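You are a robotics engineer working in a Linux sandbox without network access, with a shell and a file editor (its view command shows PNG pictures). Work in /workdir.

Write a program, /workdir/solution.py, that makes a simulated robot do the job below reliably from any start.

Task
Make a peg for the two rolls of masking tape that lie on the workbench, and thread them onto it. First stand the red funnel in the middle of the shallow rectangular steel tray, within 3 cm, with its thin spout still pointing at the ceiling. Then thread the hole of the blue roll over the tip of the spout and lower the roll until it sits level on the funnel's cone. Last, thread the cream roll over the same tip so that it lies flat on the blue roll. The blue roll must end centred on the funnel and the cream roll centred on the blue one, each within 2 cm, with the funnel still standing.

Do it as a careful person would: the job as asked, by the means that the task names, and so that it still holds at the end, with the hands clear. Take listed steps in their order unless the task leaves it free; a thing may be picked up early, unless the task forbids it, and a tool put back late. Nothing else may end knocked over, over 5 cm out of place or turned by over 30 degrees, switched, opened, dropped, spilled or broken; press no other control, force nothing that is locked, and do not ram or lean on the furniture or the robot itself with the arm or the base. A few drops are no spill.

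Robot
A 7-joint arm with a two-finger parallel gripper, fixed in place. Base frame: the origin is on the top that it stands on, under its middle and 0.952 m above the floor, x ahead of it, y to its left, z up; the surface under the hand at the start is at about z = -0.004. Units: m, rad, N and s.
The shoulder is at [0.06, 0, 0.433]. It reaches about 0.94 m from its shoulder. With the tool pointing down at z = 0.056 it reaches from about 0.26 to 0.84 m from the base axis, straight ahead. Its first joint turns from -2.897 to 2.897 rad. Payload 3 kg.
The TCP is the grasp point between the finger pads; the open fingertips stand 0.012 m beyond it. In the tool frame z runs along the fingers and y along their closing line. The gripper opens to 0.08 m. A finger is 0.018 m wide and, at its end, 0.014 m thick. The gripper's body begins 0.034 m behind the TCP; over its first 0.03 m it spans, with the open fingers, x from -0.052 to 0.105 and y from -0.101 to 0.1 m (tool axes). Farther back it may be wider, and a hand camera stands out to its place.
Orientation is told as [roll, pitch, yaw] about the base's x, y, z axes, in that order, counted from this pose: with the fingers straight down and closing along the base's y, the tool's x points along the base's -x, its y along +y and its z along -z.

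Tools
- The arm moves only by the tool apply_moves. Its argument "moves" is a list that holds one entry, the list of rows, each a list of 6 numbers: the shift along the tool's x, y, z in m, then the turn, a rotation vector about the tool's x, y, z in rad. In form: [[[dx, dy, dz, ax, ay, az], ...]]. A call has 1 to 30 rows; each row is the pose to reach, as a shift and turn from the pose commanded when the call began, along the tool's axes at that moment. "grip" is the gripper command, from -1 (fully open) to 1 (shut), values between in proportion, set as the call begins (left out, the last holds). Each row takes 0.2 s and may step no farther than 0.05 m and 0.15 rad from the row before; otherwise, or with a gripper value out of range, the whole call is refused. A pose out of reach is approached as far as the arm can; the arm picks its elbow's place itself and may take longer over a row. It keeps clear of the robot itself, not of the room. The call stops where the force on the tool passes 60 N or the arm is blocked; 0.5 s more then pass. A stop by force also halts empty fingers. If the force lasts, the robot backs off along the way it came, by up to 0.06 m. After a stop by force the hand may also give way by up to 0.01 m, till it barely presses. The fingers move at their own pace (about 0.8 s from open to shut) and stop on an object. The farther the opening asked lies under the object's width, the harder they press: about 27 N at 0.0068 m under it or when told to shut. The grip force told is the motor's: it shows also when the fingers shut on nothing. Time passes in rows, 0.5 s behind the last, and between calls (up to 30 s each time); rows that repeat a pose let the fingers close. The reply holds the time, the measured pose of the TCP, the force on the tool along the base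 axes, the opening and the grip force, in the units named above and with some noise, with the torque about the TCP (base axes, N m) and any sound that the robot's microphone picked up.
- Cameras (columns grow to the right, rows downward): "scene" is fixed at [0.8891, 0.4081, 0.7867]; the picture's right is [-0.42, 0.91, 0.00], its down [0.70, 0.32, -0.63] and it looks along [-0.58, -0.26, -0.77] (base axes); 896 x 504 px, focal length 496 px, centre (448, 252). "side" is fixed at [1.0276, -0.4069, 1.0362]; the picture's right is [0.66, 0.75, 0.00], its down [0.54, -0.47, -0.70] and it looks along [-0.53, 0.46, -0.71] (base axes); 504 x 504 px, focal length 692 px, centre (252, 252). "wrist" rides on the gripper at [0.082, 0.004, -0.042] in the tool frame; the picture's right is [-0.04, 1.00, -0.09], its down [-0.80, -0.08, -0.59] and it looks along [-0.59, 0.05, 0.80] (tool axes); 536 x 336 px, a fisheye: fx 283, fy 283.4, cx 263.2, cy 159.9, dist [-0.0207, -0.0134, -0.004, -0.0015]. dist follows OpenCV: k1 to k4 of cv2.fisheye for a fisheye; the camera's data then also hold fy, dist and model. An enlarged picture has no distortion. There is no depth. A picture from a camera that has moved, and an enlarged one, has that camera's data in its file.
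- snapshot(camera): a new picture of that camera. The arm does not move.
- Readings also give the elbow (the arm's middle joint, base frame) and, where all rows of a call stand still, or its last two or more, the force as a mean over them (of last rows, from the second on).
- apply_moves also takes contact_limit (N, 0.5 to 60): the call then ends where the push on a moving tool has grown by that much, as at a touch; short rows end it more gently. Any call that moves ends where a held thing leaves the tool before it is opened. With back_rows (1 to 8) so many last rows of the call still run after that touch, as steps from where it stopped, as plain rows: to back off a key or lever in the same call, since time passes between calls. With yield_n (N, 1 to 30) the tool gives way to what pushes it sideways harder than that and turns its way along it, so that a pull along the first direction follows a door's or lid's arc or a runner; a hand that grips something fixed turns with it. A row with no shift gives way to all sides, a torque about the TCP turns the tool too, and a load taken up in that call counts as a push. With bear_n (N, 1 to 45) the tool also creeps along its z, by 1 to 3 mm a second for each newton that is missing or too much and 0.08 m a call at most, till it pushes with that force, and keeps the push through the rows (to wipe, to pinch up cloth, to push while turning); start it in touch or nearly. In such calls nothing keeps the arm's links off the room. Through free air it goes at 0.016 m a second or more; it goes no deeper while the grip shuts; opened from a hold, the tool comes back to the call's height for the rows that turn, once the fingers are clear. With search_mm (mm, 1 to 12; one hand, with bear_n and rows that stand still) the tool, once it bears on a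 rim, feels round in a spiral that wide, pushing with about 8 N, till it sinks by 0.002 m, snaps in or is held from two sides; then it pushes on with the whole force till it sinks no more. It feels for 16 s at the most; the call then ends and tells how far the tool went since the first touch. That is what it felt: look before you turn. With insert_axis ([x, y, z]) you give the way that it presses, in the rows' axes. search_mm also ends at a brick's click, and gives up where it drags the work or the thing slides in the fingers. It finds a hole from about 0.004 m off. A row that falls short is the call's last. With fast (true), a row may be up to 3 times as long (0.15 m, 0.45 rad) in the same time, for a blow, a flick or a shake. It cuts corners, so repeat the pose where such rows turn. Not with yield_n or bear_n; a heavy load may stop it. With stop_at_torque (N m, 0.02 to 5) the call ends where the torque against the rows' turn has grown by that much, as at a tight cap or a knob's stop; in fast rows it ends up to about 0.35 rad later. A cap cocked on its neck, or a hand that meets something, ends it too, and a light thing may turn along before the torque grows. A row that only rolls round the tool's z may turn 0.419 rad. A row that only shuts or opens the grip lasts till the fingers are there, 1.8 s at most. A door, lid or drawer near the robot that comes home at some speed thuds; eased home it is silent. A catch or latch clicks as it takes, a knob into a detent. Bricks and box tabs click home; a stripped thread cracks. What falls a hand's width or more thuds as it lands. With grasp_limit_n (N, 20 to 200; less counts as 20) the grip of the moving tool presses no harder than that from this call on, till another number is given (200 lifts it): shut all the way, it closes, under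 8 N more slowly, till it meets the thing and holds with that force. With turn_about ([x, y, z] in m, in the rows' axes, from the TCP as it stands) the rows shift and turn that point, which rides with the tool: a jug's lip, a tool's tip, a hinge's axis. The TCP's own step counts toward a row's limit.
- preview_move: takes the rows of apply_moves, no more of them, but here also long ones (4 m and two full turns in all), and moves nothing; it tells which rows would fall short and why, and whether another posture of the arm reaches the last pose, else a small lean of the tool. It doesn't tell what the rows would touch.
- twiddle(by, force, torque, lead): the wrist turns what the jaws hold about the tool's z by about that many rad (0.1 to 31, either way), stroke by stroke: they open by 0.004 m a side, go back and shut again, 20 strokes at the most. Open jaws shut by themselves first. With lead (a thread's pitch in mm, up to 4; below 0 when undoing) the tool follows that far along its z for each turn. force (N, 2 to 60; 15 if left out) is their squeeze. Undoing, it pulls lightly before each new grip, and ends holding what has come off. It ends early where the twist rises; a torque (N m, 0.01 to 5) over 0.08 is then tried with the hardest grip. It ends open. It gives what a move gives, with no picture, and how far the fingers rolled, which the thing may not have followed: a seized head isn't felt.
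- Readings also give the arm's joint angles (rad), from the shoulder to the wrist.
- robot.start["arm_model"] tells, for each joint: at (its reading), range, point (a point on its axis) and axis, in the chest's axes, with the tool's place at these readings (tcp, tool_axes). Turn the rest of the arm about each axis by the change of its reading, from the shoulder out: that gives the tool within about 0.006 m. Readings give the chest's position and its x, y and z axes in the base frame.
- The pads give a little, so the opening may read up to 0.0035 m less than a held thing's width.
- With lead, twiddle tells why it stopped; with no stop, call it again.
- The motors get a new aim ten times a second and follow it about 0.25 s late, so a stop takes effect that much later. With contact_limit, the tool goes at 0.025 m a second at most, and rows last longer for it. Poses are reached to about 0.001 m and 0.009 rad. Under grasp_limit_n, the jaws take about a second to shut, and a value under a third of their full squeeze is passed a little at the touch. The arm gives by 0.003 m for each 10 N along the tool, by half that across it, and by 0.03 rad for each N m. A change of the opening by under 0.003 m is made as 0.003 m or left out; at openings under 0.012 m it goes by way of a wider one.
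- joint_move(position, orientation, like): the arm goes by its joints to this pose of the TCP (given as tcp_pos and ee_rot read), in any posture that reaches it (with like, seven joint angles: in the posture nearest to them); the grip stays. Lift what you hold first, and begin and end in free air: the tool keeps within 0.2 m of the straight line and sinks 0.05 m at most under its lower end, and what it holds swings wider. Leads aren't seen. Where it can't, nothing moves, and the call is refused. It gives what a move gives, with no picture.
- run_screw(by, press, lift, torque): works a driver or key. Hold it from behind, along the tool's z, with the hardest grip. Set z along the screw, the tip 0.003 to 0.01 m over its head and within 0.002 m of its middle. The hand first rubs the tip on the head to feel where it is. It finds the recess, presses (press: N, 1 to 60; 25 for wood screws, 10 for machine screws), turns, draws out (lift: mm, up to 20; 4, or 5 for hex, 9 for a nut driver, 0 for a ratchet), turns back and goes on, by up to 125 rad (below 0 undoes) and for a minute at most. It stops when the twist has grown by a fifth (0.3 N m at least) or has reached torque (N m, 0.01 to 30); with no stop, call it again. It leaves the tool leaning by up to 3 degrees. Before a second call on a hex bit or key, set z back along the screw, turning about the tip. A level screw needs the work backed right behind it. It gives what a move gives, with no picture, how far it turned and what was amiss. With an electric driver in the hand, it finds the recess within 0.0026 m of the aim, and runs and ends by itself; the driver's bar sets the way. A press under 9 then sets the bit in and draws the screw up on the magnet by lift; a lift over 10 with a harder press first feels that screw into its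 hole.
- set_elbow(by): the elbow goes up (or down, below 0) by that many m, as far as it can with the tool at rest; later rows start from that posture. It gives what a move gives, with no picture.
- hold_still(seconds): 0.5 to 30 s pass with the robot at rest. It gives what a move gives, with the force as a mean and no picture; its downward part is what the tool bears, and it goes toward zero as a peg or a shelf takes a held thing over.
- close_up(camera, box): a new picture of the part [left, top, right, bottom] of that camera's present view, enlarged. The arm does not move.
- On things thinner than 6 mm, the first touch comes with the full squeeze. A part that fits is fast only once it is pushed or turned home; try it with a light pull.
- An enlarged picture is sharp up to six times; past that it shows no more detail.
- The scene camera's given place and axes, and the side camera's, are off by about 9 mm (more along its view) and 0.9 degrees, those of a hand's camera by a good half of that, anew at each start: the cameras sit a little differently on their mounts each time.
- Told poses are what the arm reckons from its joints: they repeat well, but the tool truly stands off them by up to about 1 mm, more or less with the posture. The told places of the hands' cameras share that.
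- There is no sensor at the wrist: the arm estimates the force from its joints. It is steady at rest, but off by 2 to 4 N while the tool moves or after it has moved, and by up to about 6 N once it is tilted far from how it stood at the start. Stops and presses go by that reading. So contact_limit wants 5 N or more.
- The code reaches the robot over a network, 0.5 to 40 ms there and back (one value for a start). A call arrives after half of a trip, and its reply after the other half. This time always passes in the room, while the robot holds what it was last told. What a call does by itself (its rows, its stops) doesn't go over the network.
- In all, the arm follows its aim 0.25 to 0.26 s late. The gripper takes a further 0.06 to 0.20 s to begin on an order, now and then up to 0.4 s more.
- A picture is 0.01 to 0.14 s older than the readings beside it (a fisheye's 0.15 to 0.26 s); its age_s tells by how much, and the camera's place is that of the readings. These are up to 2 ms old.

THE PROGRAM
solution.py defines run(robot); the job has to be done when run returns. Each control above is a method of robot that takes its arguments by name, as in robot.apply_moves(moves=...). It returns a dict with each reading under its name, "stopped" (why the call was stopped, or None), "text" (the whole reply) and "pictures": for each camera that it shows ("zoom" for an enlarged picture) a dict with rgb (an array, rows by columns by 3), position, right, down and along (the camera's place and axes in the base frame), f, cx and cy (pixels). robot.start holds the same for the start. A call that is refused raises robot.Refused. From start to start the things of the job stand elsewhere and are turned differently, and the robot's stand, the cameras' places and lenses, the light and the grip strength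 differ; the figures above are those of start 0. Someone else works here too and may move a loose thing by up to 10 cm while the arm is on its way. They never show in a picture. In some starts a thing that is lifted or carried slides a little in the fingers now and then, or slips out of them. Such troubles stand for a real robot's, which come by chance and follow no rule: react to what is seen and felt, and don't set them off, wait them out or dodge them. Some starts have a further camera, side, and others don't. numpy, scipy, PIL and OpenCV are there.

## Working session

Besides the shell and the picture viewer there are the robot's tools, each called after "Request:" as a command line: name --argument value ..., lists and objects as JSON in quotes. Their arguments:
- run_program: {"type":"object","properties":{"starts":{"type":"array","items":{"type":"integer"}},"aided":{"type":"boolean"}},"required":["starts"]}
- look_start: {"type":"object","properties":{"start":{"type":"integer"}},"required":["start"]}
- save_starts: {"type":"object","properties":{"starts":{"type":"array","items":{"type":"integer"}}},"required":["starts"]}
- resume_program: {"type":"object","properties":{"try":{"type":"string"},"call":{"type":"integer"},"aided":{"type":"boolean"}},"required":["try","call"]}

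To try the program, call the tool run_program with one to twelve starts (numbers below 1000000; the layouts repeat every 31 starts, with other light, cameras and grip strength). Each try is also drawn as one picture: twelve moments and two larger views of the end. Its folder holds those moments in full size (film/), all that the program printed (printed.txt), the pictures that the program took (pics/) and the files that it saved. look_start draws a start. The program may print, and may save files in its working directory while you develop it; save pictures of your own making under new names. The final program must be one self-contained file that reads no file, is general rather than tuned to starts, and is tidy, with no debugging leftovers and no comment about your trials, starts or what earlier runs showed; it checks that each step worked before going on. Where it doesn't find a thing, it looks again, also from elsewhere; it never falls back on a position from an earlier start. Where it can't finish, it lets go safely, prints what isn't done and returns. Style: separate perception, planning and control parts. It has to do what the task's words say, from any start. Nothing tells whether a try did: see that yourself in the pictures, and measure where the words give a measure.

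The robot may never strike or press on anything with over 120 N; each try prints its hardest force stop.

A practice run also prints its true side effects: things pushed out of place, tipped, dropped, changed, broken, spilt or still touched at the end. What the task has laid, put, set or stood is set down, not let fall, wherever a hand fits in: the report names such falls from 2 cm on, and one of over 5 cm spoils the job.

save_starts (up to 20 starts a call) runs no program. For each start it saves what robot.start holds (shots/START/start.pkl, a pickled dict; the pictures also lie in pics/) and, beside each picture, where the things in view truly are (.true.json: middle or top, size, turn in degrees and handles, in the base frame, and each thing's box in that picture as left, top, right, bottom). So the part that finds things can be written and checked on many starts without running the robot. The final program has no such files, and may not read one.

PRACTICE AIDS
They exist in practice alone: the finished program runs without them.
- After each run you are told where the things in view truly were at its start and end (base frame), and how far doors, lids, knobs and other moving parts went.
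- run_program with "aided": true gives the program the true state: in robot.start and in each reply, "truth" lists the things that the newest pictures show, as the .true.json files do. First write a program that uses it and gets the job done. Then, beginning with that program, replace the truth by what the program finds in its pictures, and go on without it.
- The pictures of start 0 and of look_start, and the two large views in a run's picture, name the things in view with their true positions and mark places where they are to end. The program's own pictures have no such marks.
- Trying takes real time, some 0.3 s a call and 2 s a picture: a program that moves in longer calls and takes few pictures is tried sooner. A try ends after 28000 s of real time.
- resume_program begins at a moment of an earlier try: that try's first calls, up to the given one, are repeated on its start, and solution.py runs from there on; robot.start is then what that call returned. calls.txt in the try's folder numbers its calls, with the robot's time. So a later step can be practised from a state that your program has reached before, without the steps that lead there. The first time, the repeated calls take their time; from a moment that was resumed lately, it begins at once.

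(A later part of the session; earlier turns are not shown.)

```bash
cd /workdir && cat dev/src/00_head.py dev/src/10_geometry.py dev/src/20_views.py dev/src/21_things.py dev/src/22_spot.py
```

```text
"""Stand the funnel in the steel tray and thread two rolls of tape onto its spout.

The parts, in order: the robot's geometry, perception, planning, control and the job.
Lengths are in metres, angles in radians and places in the base frame.
"""
import itertools
from dataclasses import dataclass

import cv2
import numpy as np
from scipy import ndimage
from scipy.spatial import KDTree
from scipy.spatial.transform import Rotation

# ======================================================================================
# Geometry
# ======================================================================================

UP = np.array([0.0, 0.0, 1.0])
TOOL_DOWN = np.diag([-1.0, 1.0, -1.0])
SHOULDER = np.array([0.06, 0.0, 0.433])
LINKS = np.array([SHOULDER, (0, 0, 0), (0, 0, 0.316), (0.0825, 0, 0), (-0.0825, 0, 0.384),
                  (0, 0, 0), (-0.088, 0, 0), (0, 0, 0.207)])
FULL_OPENING = 0.08
WORK_RADIUS = 1.08
PLATE = (np.array([-0.02, 0.04, 0.087]), np.array([0.171, 0.171, 0.014]))     # middle, half size
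COLUMNS = (((0.0, 0.0), 0.11, 0.08),             # middle, radius, top: the foot under the plate,
           ((-0.155, 0.17), 0.045, 2.0),         # the post on it,
           (SHOULDER[:2], 0.07, 0.5))            # and the arm's trunk


def unit(v):
    return v / np.maximum(np.linalg.norm(v, axis=-1, keepdims=True), 1e-12)


def wrap(angle):
    return (angle + np.pi) % (2 * np.pi) - np.pi


def level(angle):
    """Horizontal unit vectors at the given headings."""
    return np.stack([np.cos(angle), np.sin(angle), np.zeros_like(angle)], axis=-1)


def heading_of(v):
    return np.arctan2(v[..., 1], v[..., 0])


def turn(rotvec):
    rotvec = np.asarray(rotvec, float)
    return Rotation.from_rotvec(rotvec.reshape(-1, 3)).as_matrix().reshape(rotvec.shape + (3,))


def turn_between(first, second):
    """The rotation vector, in base axes, that takes one set of axes to another."""
    matrix = second @ np.swapaxes(first, -1, -2)
    return Rotation.from_matrix(matrix.reshape(-1, 3, 3)).as_rotvec().reshape(matrix.shape[:-1])


def pose_of(position, axes):
    pose = np.eye(4)
    pose[:3, :3], pose[:3, 3] = axes, position
    return pose


def shifted(pose, shift):
    return pose_of(pose[:3, 3] + shift, pose[:3, :3])


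def placed(pose, points):
    """Points given in the frame of a pose (or of many poses), told in the outer frame."""
    return points @ np.swapaxes(pose[..., :3, :3], -1, -2) + pose[..., None, :3, 3]


def tool_axes(heading, lean):
    """The fingers lean toward a heading, with the hand's camera on the upper side."""
    x = level(heading) * np.cos(lean) + UP * np.sin(lean)
    z = level(heading) * np.sin(lean) - UP * np.cos(lean)
    return np.column_stack([x, np.cross(z, x), z])


def tool_pose(reading):
    axes = Rotation.from_euler("xyz", reading["ee_rot"]).as_matrix() @ TOOL_DOWN
    return pose_of(reading["tcp_pos"], axes)


def pose_gap(first, second):
    """Distance and angle between two poses."""
    return (np.linalg.norm(second[:3, 3] - first[:3, 3]),
            np.linalg.norm(turn_between(first[:3, :3], second[:3, :3])))


def between(first, second, share):
    rotvec = turn_between(first[:3, :3], second[:3, :3])
    return pose_of(first[:3, 3] + share * (second[:3, 3] - first[:3, 3]),
                   turn(share * rotvec) @ first[:3, :3])


def box_distance(points, middle, half):
    outside = np.abs(points - middle) - half
    return np.linalg.norm(np.maximum(outside, 0), axis=-1) + np.minimum(outside.max(axis=-1), 0)


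def column_distance(points, middle, radius, top):
    aside = np.hypot(points[..., 0] - middle[0], points[..., 1] - middle[1]) - radius
    above = points[..., 2] - top
    return np.where((aside > 0) & (above > 0), np.hypot(aside, above), np.maximum(aside, above))


def stand_distance(points):
    """Distance from the robot's stand and trunk."""
    return np.minimum.reduce([box_distance(points, *PLATE)]
                             + [column_distance(points, *column) for column in COLUMNS])


def hand_boxes(opening):
    """Fingers and palm as boxes (middle, half size) in the tool frame."""
    boxes = [((0, 0, -0.073), (0.018, 0.102, 0.039))]
    for side in (-1, 1):
        boxes += [((0, side * (opening / 2 + 0.007), 0.003), (0.009, 0.007, 0.009)),
                  ((0, side * (opening / 2 + 0.017), -0.020), (0.0105, 0.009, 0.014))]
    return np.array(boxes)


def arm_frames(joints):
    """The frames of the seven joints and of the tool, for an array of postures."""
    frame = np.broadcast_to(np.eye(4), joints.shape[:-1] + (4, 4))
    frames = []
    for index, link in enumerate(LINKS):
        step = np.broadcast_to(pose_of(link, np.eye(3)), frame.shape).copy()
        if index < 7:
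            a, b = (2, 0) if index % 2 else (0, 1)
            cos, sin = np.cos(joints[..., index]), np.sin(joints[..., index])
            step[..., a, a], step[..., a, b], step[..., b, a], step[..., b, b] = cos, -sin, sin, cos
        frame = frame @ step
        frames.append(frame)
    return np.stack(frames, axis=-3)


def reach_for(joints, poses, limits, steps):
    """Postures moved toward tool poses by least joint motion, and by how much they miss."""
    for step in range(steps + 1):
        frames = arm_frames(joints)
        tool = frames[..., 7, :, :]
        error = np.concatenate([poses[..., :3, 3] - tool[..., :3, 3],
                                turn_between(tool[..., :3, :3], poses[..., :3, :3])], axis=-1)
        if step == steps:
            return joints, np.linalg.norm(error, axis=-1)
        axes, levers = frames[..., :7, :3, 2], tool[..., None, :3, 3] - frames[..., :7, :3, 3]
        columns = np.concatenate([np.cross(axes, levers), axes], axis=-1)
        normal = np.swapaxes(columns, -1, -2) @ columns + 1e-4 * np.eye(6)
        change = (columns @ np.linalg.solve(normal, error[..., None]))[..., 0]
        change /= np.maximum(np.abs(change).max(axis=-1, keepdims=True) / 0.3, 1)
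        joints = np.clip(joints + change, *limits.T)


# ======================================================================================
# Perception: pictures
# ======================================================================================

def redness(rgb):
    return (rgb[..., 0] - rgb[..., 1]) / (rgb[..., 0] + rgb[..., 1] + 25)


def blueness(rgb):
    return (rgb[..., 2] - rgb[..., 0]) / (rgb[..., 2] + rgb[..., 0] + 25)


def lightness(rgb):
    return np.log(np.minimum(rgb[..., 0], rgb[..., 1]) + 12)


def blur(image, sigma):
    return cv2.GaussianBlur(image.astype(np.float32), (0, 0), sigma)


def sample(image, pixels):
    """Bilinear samples of an image at an array of (column, row) places."""
    flat = pixels.reshape(-1, 2).astype(np.float32)
    padded = np.resize(flat, (-(-len(flat) // 512), 512, 2))
    values = cv2.remap(image, padded, None, cv2.INTER_LINEAR, borderMode=cv2.BORDER_REPLICATE)
    values = values.reshape((-1,) + image.shape[2:])[:len(flat)]
    return values.reshape(pixels.shape[:-1] + image.shape[2:])


class View:
    """A picture with its camera.

    A view from the hand also has the tool's pose, the opening, and the mount: the shift and
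    turn, in the camera's own axes, by which the camera truly stands off its told place.
    """

    WIDEST = 1.0        # the fisheye's picture goes black beyond this angle

    def __init__(self, picture, tool=None, opening=0.0, mount=None):
        self.rgb = np.asarray(picture["rgb"], np.float32)
        self.told = pose_of(picture["position"], np.column_stack(
            [picture["right"], picture["down"], picture["along"]]))
        self.focal = np.array([picture["f"], picture.get("fy", picture["f"])])
        self.centre = np.array([picture["cx"], picture["cy"]]) - 0.5
        self.bend = picture["dist"] if picture.get("model") == "fisheye" else None
        self.tool, self.opening = tool, opening
        self.remount(np.zeros(6) if mount is None else mount)

    def remount(self, mount):
        pose = self.told @ pose_of(mount[:3], turn(mount[3:]))
        self.position, self.axes = pose[:3, 3], pose[:3, :3]

    def _stretch(self, angle):
        square = angle * angle
        return 1 + square * np.polyval(self.bend[::-1], square)

    def project(self, points):
        """The pixels of points, and which of them lie in the picture."""
        local = (points - self.position) @ self.axes
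        off = np.maximum(np.hypot(local[..., 0], local[..., 1]), 1e-9)
        angle = np.minimum(np.arctan2(off, local[..., 2]), 1.4)
        radius = np.tan(angle) if self.bend is None else angle * self._stretch(angle)
        pixels = self.centre + self.focal * local[..., :2] * (radius / off)[..., None]
        rows, columns = self.rgb.shape[:2]
        inside = ((angle < self.WIDEST) & (pixels[..., 0] > 1) & (pixels[..., 0] < columns - 2)
                  & (pixels[..., 1] > 1) & (pixels[..., 1] < rows - 2))
        return pixels, inside

    def rays(self, pixels):
        flat = (pixels - self.centre) / self.focal
        radius = np.linalg.norm(flat, axis=-1, keepdims=True)
        angle = np.arctan(radius)
        if self.bend is not None:
            for _ in range(8):
                angle = np.minimum(radius / self._stretch(angle), 1.4)
        return np.concatenate([unit(flat) * np.sin(angle), np.cos(angle)], -1) @ self.axes.T

    def behind_hand(self, points, margin=0.002):
        """Which points the fingers or the palm hide."""
        hidden = np.zeros(points.shape[:-1], bool)
        if self.tool is not None:
            eye = (self.position - self.tool[:3, 3]) @ self.tool[:3, :3]
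            inverse = 1 / ((points - self.position) @ self.tool[:3, :3] + 1e-12)
            for middle, half in hand_boxes(self.opening):
                mid, spread = (middle - eye) * inverse, (half + margin) * np.abs(inverse)
                enter, leave = (mid - spread).max(-1), (mid + spread).min(-1)
                hidden |= (enter < leave) & (enter < 1) & (leave > 0)
        return hidden

    def colours(self, points, margin=0.006):
        """The colours seen toward points, and for which of them the view is open."""
        pixels, shown = self.project(points)
        shown[shown] = ~self.behind_hand(points[shown], margin)
        return sample(self.rgb, pixels), shown


# ======================================================================================
# Perception: the shapes of the things
# ======================================================================================

BLUE_CUE, RED_CUE, LIGHT_CUE = np.array([(-1, 0, 1), (1, -1, 0), (0.5, 0.5, 0)])
SPOKES = level(np.linspace(0, 2 * np.pi, 72, endpoint=False))


def edge_rows(points, tangents, outward, cue, keep=True):
    """One row for each point of an edge across which a colour cue drops going outward."""
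    columns = np.broadcast_arrays(points, tangents, outward, cue, np.reshape(keep, (-1, 1)))
    return np.stack(columns, axis=1)


def circle_rows(radius, height, outward, cue, keep=True):
    points = radius * SPOKES + height * UP
    return edge_rows(points, np.cross(UP, SPOKES), outward * SPOKES, cue, keep)


class Thing:
    """A rigid thing: its frame lies in the middle of its foot, z along its own upright."""

    NOMINAL = np.zeros(0)
    RIDGE = False       # whether the edges are bright lines rather than steps

    def __init__(self, name, pose, scale=1.0):
        self.name, self.pose, self.size = name, pose, self.NOMINAL * scale

    position = property(lambda self: self.pose[:3, 3])
    axis = property(lambda self: self.pose[:3, 2])
    heading = property(lambda self: heading_of(self.pose[:3, 0]))
    tilt = property(lambda self: np.arccos(np.clip(self.pose[2, 2], -1, 1)))
    radius = property(lambda self: self.size[0])
    height = property(lambda self: self.size[-1])

    def at(self, pose):
        """The same thing at another pose."""
        return type(self)(self.name, pose, self.size / self.NOMINAL)

    def local(self, points):
        return (points - self.position) @ self.pose[:3, :3]


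class Roll(Thing):
    NOMINAL = np.array([0.0584, 0.0396, 0.026])     # outer radius, hole's radius, height
    CORE = 1.08                                     # card core's outer radius over the hole's

    hole = property(lambda self: self.size[1])
    grip_width = property(lambda self: self.radius - self.hole)

    def edges(self, eye, size):
        radius, hole, height = size
        facing = SPOKES @ eye - radius
        cue = BLUE_CUE if self.name == "blue" else LIGHT_CUE
        rows = [circle_rows(radius, height, 1, cue, facing < 0),
                circle_rows(radius, 0.0, 1, cue, facing > 0),
                circle_rows(hole, height, -1, LIGHT_CUE)]
        if self.name == "blue":
            rows.append(circle_rows(hole * self.CORE, height, -1, cue))
        return np.concatenate(rows)

    def distance(self, points):
        local = self.local(points)
        section = np.stack([np.hypot(local[..., 0], local[..., 1]), local[..., 2]], axis=-1)
        half = np.array([self.grip_width, self.height]) / 2
        return box_distance(section, half + (self.hole, 0), half)


class Funnel(Thing):
    """Mouth down and spout up; its x points to the tab on its rim."""

    NOMINAL = np.array([0.060, 0.130])              # rim's radius, height
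    PROFILE = np.array([(1.0, 0.0), (0.999, 0.047), (0.15, 0.576), (0.104, 1.0)])
    TAB = 1.35                                      # the tab's reach over the rim's radius

    grip_width = property(lambda self: 2 * self.radius_at(0.8 * self.height))

    def radius_at(self, height):
        radii, heights = (self.PROFILE * self.size).T
        return np.interp(height, heights, radii)

    def seat(self, hole):
        """The height at which a ring rests on the cone."""
        radii, heights = (self.PROFILE * self.size)[::-1].T
        return np.interp(hole, radii, heights)

    def edges(self, eye, size):
        profile = self.PROFILE * size
        rows, facing = [], [np.full(len(SPOKES), eye[2] < 0)]
        for (r0, z0), (r1, z1) in zip(profile, profile[1:]):
            taper = (r0 - r1) / (z1 - z0)
            bound = r0 - taper * (eye[2] - z0)
            facing.append(SPOKES @ eye > bound)
            cosine = bound / max(np.hypot(*eye[:2]), 1e-6)
            for side in (-1, 1) if z0 > 0 else ():
                spoke = level(heading_of(eye) + side * np.arccos(np.clip(cosine, -1, 1)))
                line = np.linspace(r0 * spoke + z0 * UP, r1 * spoke + z1 * UP, 12)
                rows.append(edge_rows(line[1:-1], unit(line[-1] - line[0]),
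                                      unit(spoke + taper * UP), RED_CUE, abs(cosine) < 0.97))
        facing.append(np.full(len(SPOKES), eye[2] > size[1]))
        for (radius, height), below, above in zip(profile, facing, facing[1:]):
            rows.append(circle_rows(radius, height, 1, RED_CUE, below != above))
        return np.concatenate(rows)

    def distance(self, points):
        local = self.local(points)
        section = np.stack([np.hypot(local[..., 0], local[..., 1]), local[..., 2]], axis=-1)
        corners = np.vstack([(0, 0), self.PROFILE, (0, 1)]) * self.size
        nearest = np.inf
        for start, run in zip(corners, np.diff(corners, axis=0)):
            share = np.clip((section - start) @ run / (run @ run), 0, 1)
            gap = np.linalg.norm(section - start - share[..., None] * run, axis=-1)
            nearest = np.minimum(nearest, gap)
        inside = ((section[..., 0] < self.radius_at(local[..., 2]))
                  & (local[..., 2] > 0) & (local[..., 2] < self.height))
        return np.where(inside, -nearest, nearest)


class Tray(Thing):
    """Its x runs along its length."""

    NOMINAL = np.array([0.103, 0.0715, 0.018])      # the rim's half length, half width, height
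    RIDGE = True
    FLOOR = 0.003

    def edges(self, eye, size):
        rows = []
        for outward in level(np.arange(4) * np.pi / 2):
            along = np.cross(UP, outward)
            points = (outward + np.linspace(-0.8, 0.8, 20)[:, None] * along + 0.92 * UP) * size
            rows.append(edge_rows(points, along, outward, LIGHT_CUE))
        return np.concatenate(rows)

    def distance(self, points):
        local = self.local(points)
        body = box_distance(local, 0.0, self.size + (0.002, 0.002, 0))
        basin = box_distance(local, (self.FLOOR + self.height) * UP, self.size - (0.002, 0.002, 0))
        return np.maximum(body, -basin)


# ======================================================================================
# Perception: rough search in one picture
# ======================================================================================

class PlanView:
    """A picture redrawn on level planes near the bench, where things have their true size."""

    CELL = 0.004

    def __init__(self, view, bench, middle=SHOULDER, reach=WORK_RADIUS):
        ticks = np.arange(-reach, reach, self.CELL)
        x, y = np.meshgrid(middle[0] + ticks, middle[1] + ticks)
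        self.points = np.stack([x, y, np.full_like(x, bench)], axis=-1)
        self.view, self._layers = view, {}
        self.allowed = ((np.hypot(x - SHOULDER[0], y) < WORK_RADIUS)
                        & (stand_distance(self.points) > -0.02))

    def layer(self, height):
        if height not in self._layers:
            self._layers[height] = self.view.colours(self.points + height * UP)
        return self._layers[height]

    def _around(self, image, radius):
        """For each cell, the image's values at twelve places on a circle round it."""
        steps = np.round(radius / self.CELL * level(np.arange(12) * np.pi / 6)).astype(int)
        return np.array([np.roll(image, (-dy, -dx), axis=(0, 1)) for dx, dy, _ in steps])

    def _peaks(self, score, least, count=3):
        score = blur(score, 1.0) * self.allowed
        rows, columns = np.nonzero((score == ndimage.maximum_filter(score, 15)) & (score > least))
        best = np.argsort(-score[rows, columns])[:count]
        return [(score[cell], cell) for cell in zip(rows[best], columns[best])]

    def rolls(self, colour, foot=0.0):
        """(score, place) of rings of the colour that lie at a height over the bench."""
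        (top, shown), (bottom, _) = self.layer(foot + 0.025), self.layer(foot)
        if colour == "blue":
            upper, lower = (np.clip(blueness(rgb) / 0.3, 0, 1) for rgb in (top, bottom))
        else:
            upper, lower = lightness(top), lightness(bottom)
            shown = shown & (blueness(top) > -0.3) & (blueness(top) < 0.1)
        face = np.maximum(*(self._around(np.where(shown, upper, upper.min()), radius)
                            for radius in (0.046, 0.052)))
        beyond = self._around(np.minimum(upper, lower), 0.071)
        hole = np.median(self._around(np.minimum(upper, lower), 0.02), axis=0)
        contrast = np.clip(np.minimum(face - beyond, face - hole), -0.3, 0.8) / 0.8
        peaks = self._peaks(contrast.mean(axis=0), 0.35)
        return [(score, self.points[cell] + foot * UP) for score, cell in peaks]

    def funnels(self):
        """(score, place) of red cones that stand mouth down."""
        red = [np.clip(redness(rgb) / 0.1 - 1.2, 0, 1) * shown
               for rgb, shown in map(self.layer, (0.0, 0.055, 0.1))]
        spout = ndimage.maximum_filter(red[2], 3) - self._around(red[2], 0.025).mean(axis=0) / 2
        body = 0.6 * self._around(red[0], 0.046).mean(axis=0) + 0.2 * (red[1] + spout)
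        peaks = self._peaks(body - self._around(red[0], 0.085).mean(axis=0) / 2, 0.5)
        return [(score, self.points[cell]) for score, cell in peaks]

    def trays(self):
        """(score, place, heading, scale) of grey rectangles of the tray's size."""
        rgb, shown = self.layer(0.017)
        light = blur(lightness(rgb), 0.6)
        grey = (np.abs(redness(rgb)) < 0.12) & (np.abs(blueness(rgb)) < 0.2) & shown
        layers = np.dstack([light, grey, shown]).astype(np.float32)
        size = light.shape[0]
        best = np.zeros((size, size, 3), np.float32)
        for degrees in range(0, 180, 5):
            warp = cv2.getRotationMatrix2D(((size - 1) / 2, (size - 1) / 2), degrees, 1)
            score, scale = self._rectangles(cv2.warpAffine(layers, warp, (size, size)))
            found = np.dstack([score, np.full_like(score, np.radians(degrees)), scale])
            found = cv2.warpAffine(found, warp, (size, size),
                                   flags=cv2.WARP_INVERSE_MAP | cv2.INTER_NEAREST)
            best = np.where(found[..., :1] > best[..., :1], found, best)
        return [(score, self.points[cell], *best[cell][1:])
                for score, cell in self._peaks(best[..., 0], 0.25)]

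    def _rectangles(self, layers):
        """How well, and at what scale, a tray lying along the rows fits at each cell."""
        light, grey, shown = cv2.split(layers)
        dx, dy = (np.abs(cv2.Sobel(light, -1, *order)) / 4 for order in ((1, 0), (0, 1)))
        ends = cv2.blur(cv2.dilate(np.clip((dx - 2 * dy) / 0.2, 0, 1), np.ones((1, 3))), (1, 25))
        sides = cv2.blur(cv2.dilate(np.clip((dy - 2 * dx) / 0.2, 0, 1), np.ones((3, 1))), (39, 1))
        scales = np.float32([0.9, 0.95, 1.0, 1.05])
        outlines = []
        for scale in scales:
            along, across = round(0.103 * scale / self.CELL), round(0.072 * scale / self.CELL)
            edges = np.array([np.roll(ends, along, 1), np.roll(ends, -along, 1),
                              np.roll(sides, across, 0), np.roll(sides, -across, 0)])
            outlines.append((edges.mean(axis=0) + edges.min(axis=0)) / 2)
        inner = cv2.blur(light, (39, 25))
        darkest = cv2.erode(cv2.blur(light + 9 * (1 - shown), (7, 7)), np.ones((47, 63)))
        metal = np.clip((inner - darkest) / 0.4, 0, 1) * cv2.blur(grey, (39, 25))
        return np.max(outlines, axis=0) * metal, scales[np.argmax(outlines, axis=0)]
```

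```bash
cd /workdir && cat dev/src/23_fit.py dev/src/24_clutter.py dev/src/25_world.py
```

```text
# ======================================================================================
# Perception: fitting the shapes to edges
# ======================================================================================

@dataclass
class Slack:
    """How far a fit may move a thing, as standard deviations.

    Shift and turn count in the axes of a frame and about its origin; by default these are the
    base's axes at the thing's foot. Scale is a share of all sizes together, stretch of each.
    """
    shift: tuple = (0.03, 0.03, 0.0)
    turn: tuple = (0.0, 0.0, 0.0)
    scale: float = 0.0
    stretch: float = 0.0
    frame: np.ndarray = None


def open_edges(thing, view, others):
    """The thing's edge rows, and which of them the view should show."""
    rows = thing.edges(thing.local(view.position), thing.size)
    points = placed(thing.pose, rows[:, 0])
    keep = (rows[:, 4, 0] > 0) & view.project(points)[1]
    keep[keep] = ~view.behind_hand(points[keep], 0.003)
    beside = placed(thing.pose, rows[keep, 0] + 0.002 * rows[keep, 2])[:, None]
    toward = unit(view.position - beside) * np.arange(0.003, 0.17, 0.004)[:, None]
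    clear = np.ones(len(beside), bool)
    if isinstance(thing, Funnel):
        clear = thing.distance(np.hstack([beside + toward, beside - toward])).min(axis=1) > 0
    for other in others:
        if other.name != thing.name:
            clear &= other.distance(beside + toward).min(axis=1) > 0.001
    keep[keep] = clear
    return rows, keep


def find_edges(thing, view, rows, span):
    """Search across each edge point. Gives normals, offsets in pixels, and which were found."""
    points = placed(thing.pose, rows[:, 0])
    pixels = view.project(points)[0]
    along, outward = (view.project(points + 1e-4 * rows[:, k] @ thing.pose[:3, :3].T)[0] - pixels
                      for k in (1, 2))
    along = unit(along)
    normals = along[:, ::-1] * (1, -1)
    normals *= np.sign((normals * outward).sum(axis=1))[:, None]
    per_metre = view.focal[0] / np.median(np.linalg.norm(points - view.position, axis=1))
    reach = max(2.5, span * per_metre)
    gap = max(3, round(0.006 * per_metre)) if thing.RIDGE else 2
    steps = 0.5 * np.arange(-round(2 * reach) - gap - 1, round(2 * reach) + gap + 2)
    across = pixels[:, None] + steps[:, None] * normals[:, None]
    colours = np.mean([sample(view.rgb, across + k * along[:, None]) for k in (-1, 0, 1)], axis=0)
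    cue = (colours * rows[:, None, 3]).sum(axis=-1)
    before, here, after = cue[:, :-2 * gap], cue[:, gap:-gap], cue[:, 2 * gap:]
    response = here - np.maximum(before, after) if thing.RIDGE else before - after
    contrast = (response / (colours[:, gap:-gap].max(axis=-1) + 30))[:, 1:-1]
    left, middle, right = response[:, :-2], response[:, 1:-1], response[:, 2:]
    steps = steps[gap + 1:-gap - 1]
    peaks = (middle >= left) & (middle > right) & (contrast > 0.06)
    # Highlights inside the tray outshine its rim, which is told by being the outermost line.
    strength = (np.clip(contrast, 0, 0.15) * np.exp(steps / reach) if thing.RIDGE
                else np.maximum(contrast, 0))
    merit = peaks * np.sqrt(strength) * np.exp(-0.7 * (steps / reach) ** 2)
    best = np.arange(len(rows)), merit.argmax(axis=1)
    bulge = np.maximum(2 * middle[best] - left[best] - right[best], 1e-6)
    offsets = steps[best[1]] + 0.25 * np.clip((right[best] - left[best]) / bulge, -1, 1)
    return normals, offsets, merit[best] > 0, reach


class EdgeFit:
    """Least squares that lays the edges of things on the edges in the views.

    With calibrate, the camera's mount and the height of the bench are found as well.
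    Unknowns are kept in units of their slack, so that the prior is the identity.
    """

    SPANS = (0.014, 0.010, 0.007, 0.004, 0.003, 0.002, 0.002)
    MOUNT_SLACK = np.array([0.006] * 3 + [0.012] * 3)
    BENCH_SLACK = 0.015
    VIEW_SLACK = 0.0004
    PIXEL_NOISE = 0.7

    def __init__(self, things, slacks, views, others=(), calibrate=False):
        self.first, self.things, self.slacks = list(things), list(things), slacks
        self.views, self.others, self.calibrate = views, list(others), calibrate
        counts = [7 + len(thing.size) for thing in things] + [3] * len(views) + [6, 1]
        blocks = np.split(np.arange(sum(counts)), np.cumsum(counts)[:-1])
        self.thing_blocks, self.view_blocks = blocks[:len(things)], blocks[len(things):-2]
        self.mount_block, self.bench_block = blocks[-2:]
        self.unknowns = np.zeros(sum(counts))
        self.agreeing = np.zeros((len(things), len(views)))
        self.expected = np.zeros_like(self.agreeing)

    mount = property(lambda self: self.unknowns[self.mount_block] * self.MOUNT_SLACK)

    @property
    def quality(self):
        """For each thing, the share of its visible edges that lie on edges in the pictures."""
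        return self.agreeing.sum(axis=1) / np.maximum(self.expected.sum(axis=1), 25)

    def solve(self, spans=SPANS):
        for span in spans:
            normal, pull = np.eye(len(self.unknowns)), -self.unknowns
            for t, v in np.ndindex(self.agreeing.shape):
                self._add_edges(t, v, span, normal, pull)
            self.unknowns = self.unknowns + np.linalg.solve(normal, pull)
            self.things = [self._moved(t) for t in range(len(self.things))]
            if self.calibrate:
                for view in self.views:
                    view.remount(self.mount)
        return self

    def _frame(self, t):
        frame = self.slacks[t].frame
        return pose_of(self.first[t].position, np.eye(3)) if frame is None else frame

    def _growth(self, t):
        """The change of a thing's sizes for each of its size unknowns."""
        size, slack = self.first[t].size, self.slacks[t]
        return np.vstack([slack.scale * size, slack.stretch * np.diag(size)])

    def _moved(self, t):
        values, slack, frame = self.unknowns[self.thing_blocks[t]], self.slacks[t], self._frame(t)
        change = pose_of(values[:3] * slack.shift, turn(values[3:6] * slack.turn))
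        pose = frame @ change @ np.linalg.inv(frame) @ self.first[t].pose
        rise = self.unknowns[self.bench_block] * self.BENCH_SLACK
        thing = self.first[t].at(shifted(pose, rise * UP))
        thing.size = thing.size + values[6:] @ self._growth(t)
        return thing

    def _add_edges(self, t, v, span, normal, pull):
        view, slack, frame = self.views[v], self.slacks[t], self._frame(t)
        stray = self.unknowns[self.view_blocks[v]] * self.VIEW_SLACK
        thing = self.things[t].at(shifted(self.things[t].pose, stray))
        rows, keep = open_edges(thing, view, self.things + self.others)
        self.expected[t, v], self.agreeing[t, v] = keep.sum(), 0
        if keep.sum() < 8:
            return
        normals, offsets, found, reach = find_edges(thing, view, rows[keep], span)
        self.agreeing[t, v] = (found & (np.abs(offsets) < max(1.0, reach / 3))).sum()

        points = placed(thing.pose, rows[keep, 0])
        moves = view.project(points[:, None] + 1e-5 * np.eye(3))[0] - view.project(points[:, None])[0]
        slope = (moves * normals[:, None]).sum(axis=-1) / 1e-5
        eye, own_slope = thing.local(view.position), slope @ thing.pose[:3, :3]
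        by_size = [((thing.edges(eye, thing.size + step) - rows)[keep, 0] * own_slope).sum(axis=1)
                   / 1e-5 for step in 1e-5 * np.eye(len(thing.size))]
        by_mount = -np.hstack([slope @ view.axes,
                               np.cross(points - view.position, slope) @ view.axes])
        jacobian = np.hstack([
            slope @ frame[:3, :3] * slack.shift,
            np.cross(points - frame[:3, 3], slope) @ frame[:3, :3] * slack.turn,
            np.column_stack(by_size) @ self._growth(t).T,
            slope * self.VIEW_SLACK,
            by_mount * self.MOUNT_SLACK * self.calibrate,
            slope[:, 2:] * self.BENCH_SLACK * self.calibrate])
        weights = found / (1 + (offsets / (0.5 * reach)) ** 2) ** 2 / self.PIXEL_NOISE ** 2
        index = np.r_[self.thing_blocks[t], self.view_blocks[v], self.mount_block, self.bench_block]
        normal[np.ix_(index, index)] += jacobian.T @ (jacobian * weights[:, None])
        pull[index] += jacobian.T @ (weights * offsets)


# ======================================================================================
# Perception: what else stands on the bench
# ======================================================================================

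def raised_points(views, bench):
    """Points that stand above the bench, from the parallax between views a little apart."""
    first, others = views[0], views[1:]
    rows, columns = first.rgb.shape[:2]

    def full(coarse):
        return cv2.resize(coarse.astype(np.float32), (columns, rows))

    def detail(view):
        light = np.log(view.rgb + 25)
        return blur(light, 0.7) - blur(light, 2.5)

    def energy(image):
        return cv2.blur(cv2.transform(image * image, np.ones((1, 3))), (7, 7))

    grid = np.meshgrid(*((np.arange(n // 4) + 0.5) * n / (n // 4) - 0.5 for n in (columns, rows)))
    pixels = np.stack(grid, axis=-1)
    rays = first.rays(pixels)
    usable = ndimage.binary_erosion(first.colours(first.position + rays)[1], iterations=2)
    own, theirs = detail(first), [detail(view) for view in others]
    own_energy = energy(own) + 2e-4
    nearness = np.arange(0.3, 6.5, 0.1)
    costs = np.zeros((len(nearness), len(others)) + usable.shape, np.float32)
    for n, k in np.ndindex(costs.shape[:2]):
        there = others[k].project(first.position + rays / nearness[n])[0]
        warped = cv2.remap(theirs[k], full(there), None, cv2.INTER_LINEAR)
        cost = sample(energy(own - warped) / (own_energy + energy(warped)), pixels)
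        costs[n, k] = np.where(sample(usable.astype(np.float32), there / 4) > 0.5, cost, np.nan)
    costs = costs.mean(axis=1)
    heights = first.position[2] - bench + rays[..., 2] / nearness[:, None, None]
    low_unseen = (np.isnan(costs) & (heights < 0.02)).any(axis=0)
    costs = np.nan_to_num(costs, nan=1.0)
    best, least = costs.argmin(axis=0), costs.min(axis=0)
    rivals = (heights < 0.012) | (np.abs(np.arange(len(nearness))[:, None, None] - best) > 3)
    sure = (usable & ~low_unseen & (least < 0.2) & (sample(own_energy, pixels) > 1.2e-3)
            & (np.where(rivals, costs, 1).min(axis=0) > 2 * least + 0.08))
    below, above = (np.take_along_axis(costs, np.clip(best + k, 0, len(costs) - 1)[None], 0)[0]
                    for k in (-1, 1))
    finer = nearness[best] + 0.05 * (below - above) / np.maximum(below + above - 2 * least, 1e-6)
    return first.position + rays[sure] / finer[sure, None]


class Clutter:
    """A map of the distance from whatever stands on the bench besides the things of the job."""

    CELL, REACH, TALLEST = 0.01, 1.3, 0.3
    UNSEEN_DISTANCE = 0.02      # space that no view has shown counts as this near to something

    def __init__(self, bench):
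        self.corner = np.array([-self.REACH, -self.REACH, bench])
        self.points, self.views, self._field = np.zeros((0, 3)), [], None

    def add(self, views):
        points = raised_points(views, self.corner[2])
        keep = (stand_distance(points) > 0.025) & (np.abs(points).max(axis=1) < self.REACH - 0.02)
        keep &= box_distance(points[:, :2], PLATE[0][:2], PLATE[1][:2]) > 0.015
        keep &= points[:, 2] < self.corner[2] + self.TALLEST
        self.points, self._field = np.vstack([self.points, points[keep]]), None
        self.views.append(views[0])

    def leave_out(self, thing):
        keep = thing.distance(self.points) > 0.025
        if not keep.all():
            self.points, self._field = self.points[keep], None

    def distance(self, points):
        if self._field is None:
            self._field = self._build()
        cells = np.moveaxis((points - self.corner) / self.CELL, -1, 0)
        return ndimage.map_coordinates(self._field, cells, order=1, mode="nearest")

    def _build(self):
        count = round(2 * self.REACH / self.CELL)
        company = KDTree(self.points).query_ball_point(self.points, 0.018, return_length=True)
        points = self.points[company >= 4] - self.corner
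        tops = np.full((count, count), -1.0)
        np.maximum.at(tops, tuple(np.round(points[:, :2] / self.CELL).astype(int).T), points[:, 2])
        seen = self._seen_heights(count)
        tops[tops > np.maximum(seen - 0.02, 0.07)] = self.TALLEST
        # Anything tall is taken to be at least as wide as a bottle below its neck.
        disc = np.hypot(*np.mgrid[-2:3, -2:3]) < 2.3
        body = ndimage.maximum_filter(np.where(tops > 0.14, tops - 0.06, -1), footprint=disc)
        tops = np.maximum(tops, np.where(ndimage.maximum_filter(tops, 7) < body + 0.08, body, -1))
        tops[0, 0] = 0
        heights = np.arange(0, self.TALLEST + 0.16, self.CELL)
        field = ndimage.distance_transform_edt(heights > tops[..., None] + 0.005) * self.CELL
        unseen = (seen[..., None] < 0.08) & (heights < self.TALLEST)
        return np.minimum(field, np.where(unseen, 0.055 + self.UNSEEN_DISTANCE, 1))

    def _seen_heights(self, count):
        """For each cell, the height up to which some view has shown it."""
        ticks, heights = (np.arange(count // 4) * 4 + 1.5) * self.CELL, np.arange(0.04, 0.33, 0.04)
        points = np.stack(np.meshgrid(ticks, ticks, heights, indexing="ij"), axis=-1) + self.corner
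        shown = np.any([view.colours(points)[1] for view in self.views], axis=0)
        return np.kron((shown * heights).max(axis=-1), np.ones((4, 4)))


# ======================================================================================
# Perception: where the things are
# ======================================================================================

NAMES = ("funnel", "tray", "blue", "cream")
GOOD_FIT, FAIR_FIT = 0.8, 0.55


def spot(name, plan_view):
    """Rough guesses at a thing in one picture, as (score, thing), best first."""
    if name == "tray":
        return [(score, Tray(name, pose_of(at, turn(heading * UP)), scale))
                for score, at, heading, scale in plan_view.trays()]
    kind, found = (Funnel, plan_view.funnels()) if name == "funnel" else (Roll, plan_view.rolls(name))
    return [(score, kind(name, pose_of(at, np.eye(3)))) for score, at in found]


def spot_in_all(name, plan_views, apart):
    """Distinct guesses from several pictures, those that most pictures share first."""
    guesses = sorted((guess for plan_view in plan_views for guess in spot(name, plan_view)),
                     key=lambda guess: -guess[0])
    things, votes = [], []
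    for score, thing in guesses:
        gaps = [np.linalg.norm(thing.position - other.position) for other in things]
        if gaps and min(gaps) < apart:
            votes[np.argmin(gaps)] += score ** 6
        else:
            things.append(thing)
            votes.append(score ** 6)
    return [things[k] for k in np.argsort(votes)[::-1]]


def turned(thing, rotvec, about):
    change = pose_of(about, turn(rotvec)) @ pose_of(-about, np.eye(3))
    return thing.at(change @ thing.pose)


class World:
    """What is known of the bench, the hand camera's mount and the things."""

    def __init__(self):
        self.bench, self.mount, self.things, self.clutter = 0.0, np.zeros(6), {}, None

    def others(self, name):
        return [thing for thing in self.things.values() if thing.name != name]

    def note(self, thing):
        self.things[thing.name] = thing
        self.clutter.leave_out(thing)
        return thing

    def map_clutter(self, station):
        self.clutter.add(station)
        for thing in self.things.values():
            self.clutter.leave_out(thing)

    def calibrate(self, stations):
        """Find the things, the bench's height and the mount together. Tells if that worked."""
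        views = [station[0] for station in stations]
        plan_views = [self._plan_view(view) for view in views]
        things = [thing for name in NAMES for thing in spot_in_all(name, plan_views, 0.05)[:1]]
        slacks = [Slack(turn=(0, 0, 0.2 * thing.RIDGE), scale=0.06) for thing in things]
        if len(things) < 2:
            return False
        fit = EdgeFit(things, slacks, views, calibrate=True).solve((0.02, 0.016) + EdgeFit.SPANS)
        good = [thing for thing, quality in zip(fit.things, fit.quality) if quality > FAIR_FIT]
        if len(good) < 2:
            return False
        self.bench, self.mount = good[0].position[2], fit.mount
        self.clutter, self.things = Clutter(self.bench), {thing.name: thing for thing in good}
        for thing in good:
            self.measure(thing, views)
        for station in stations:
            self.map_clutter(station)
        return True

    def measure(self, guess, views):
        """Find the size and place of a thing that stands flat on the bench."""
        usual = np.median([thing.radius / thing.NOMINAL[0] for thing in self.things.values()])
        guesses = [guess] + [type(guess)(guess.name, shifted(guess.pose, shift), usual)
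                             for shift in 0.005 * level(guess.heading + np.arange(4) * np.pi / 2)]
        yaw = (0, 0, 0.2 * guess.RIDGE)
        thing = self._best_fit(guesses, Slack(turn=yaw, scale=0.05), views, enough=0.9)[1]
        if thing is None:
            return None
        fine = EdgeFit([thing], [Slack(turn=yaw, scale=0.02, stretch=0.002)], views,
                       self.others(thing.name)).solve((0.002, 0.002))
        return self.note(self._with_tab(fine.things[0], views))

    def follow_resting(self, name, views):
        """Update a thing that lies as it did, though it may have been pushed along."""
        thing = self.things[name]
        slack = Slack(shift=(0.03, 0.03, 0.0004), turn=(0, 0, 0.2 * thing.RIDGE))

        def guesses():
            yield thing
            for guess in spot_in_all(name, [self._plan_view(view) for view in views], 0.01)[:3]:
                yield thing.at(guess.pose)

        found = self._best_fit(guesses(), slack, views)[1]
        return found and self.note(self._with_tab(found, views))

    def follow_held(self, name, grip, view):
        """Update a thing in the fingers, which was held with the tool at grip in its frame."""
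        thing = self.things[name].at(view.tool @ np.linalg.inv(grip))
        slack = Slack(shift=(0.005, 0.001, 0.005), turn=(0.01, 0.1, 0.01), frame=view.tool)
        guesses = (turned(thing.at(shifted(thing.pose, -sag * UP)), swing * view.tool[:3, 1],
                          view.tool[:3, 3])
                   for sag in (0, 0.008) for swing in (0, 0.2, -0.2, 0.45, -0.45))
        found = self._best_fit(guesses, slack, [view], spans=EdgeFit.SPANS[2:])[1]
        self.things[name] = found or thing
        return found

    def find_anyhow(self, name, views):
        """Find a thing in whatever attitude it has come to rest."""
        plan_views = [self._plan_view(view) for view in views]
        if name not in self.things:
            found = (self.measure(guess, views) for guess in spot_in_all(name, plan_views, 0.03)[:3])
            return next(filter(None, found), None)
        thing = self.things[name]
        if thing.RIDGE:
            return self.follow_resting(name, views)

        def guesses():
            yield thing
            upright = [thing.at(guess.pose) for guess in spot_in_all(name, plan_views, 0.02)[:3]]
            yield from upright

        slack = Slack(shift=(0.03, 0.03, 0.01), turn=(0.15, 0.15, 0))
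        found = self._best_fit(guesses(), slack, views)[1]
        return found and self.note(self._with_tab(found, views))

    def _plan_view(self, view):
        along = view.axes[:, 2]
        middle = view.position + along * (view.position[2] - self.bench) / max(-along[2], 0.5)
        return PlanView(view, self.bench, middle, 0.36)

    def _best_fit(self, guesses, slack, views, enough=GOOD_FIT, spans=EdgeFit.SPANS):
        best = (FAIR_FIT, None)
        for guess in guesses:
            fit = EdgeFit([guess], [slack], views, self.others(guess.name)).solve(spans)
            if fit.quality[0] > best[0]:
                best = (fit.quality[0], fit.things[0])
            if best[0] > enough:
                break
        return best

    def _with_tab(self, thing, views):
        """A funnel turned about its axis so that its x points to the tab, where that shows."""
        if not isinstance(thing, Funnel):
            return thing
        earlier = self.things.get(thing.name, thing).pose[:3, 0] @ thing.pose[:3, :3]
        red, looks = np.zeros(len(SPOKES)), np.zeros(len(SPOKES))
        points = placed(thing.pose, 1.2 * thing.radius * SPOKES + 0.002 * UP)
        for view in views:
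            colours, shown = view.colours(points)
            toward = unit(view.position - points)[:, None] * np.arange(0, 0.2, 0.005)[:, None]
            shown &= thing.distance(points[:, None] + np.hstack([toward, -toward])).min(1) > 0.004
            red += shown * (redness(colours) > 0.14)
            looks += shown
        share = red / (looks + 0.2)
        merit = (ndimage.uniform_filter1d(share, 4, mode="wrap")
                 - np.maximum(np.roll(share, 5), np.roll(share, -5)))
        tab = (merit > merit.max() - 0.1) @ SPOKES if merit.max() > 0.35 else earlier
        return thing.at(thing.pose @ pose_of(np.zeros(3), turn(heading_of(tab) * UP)))
```

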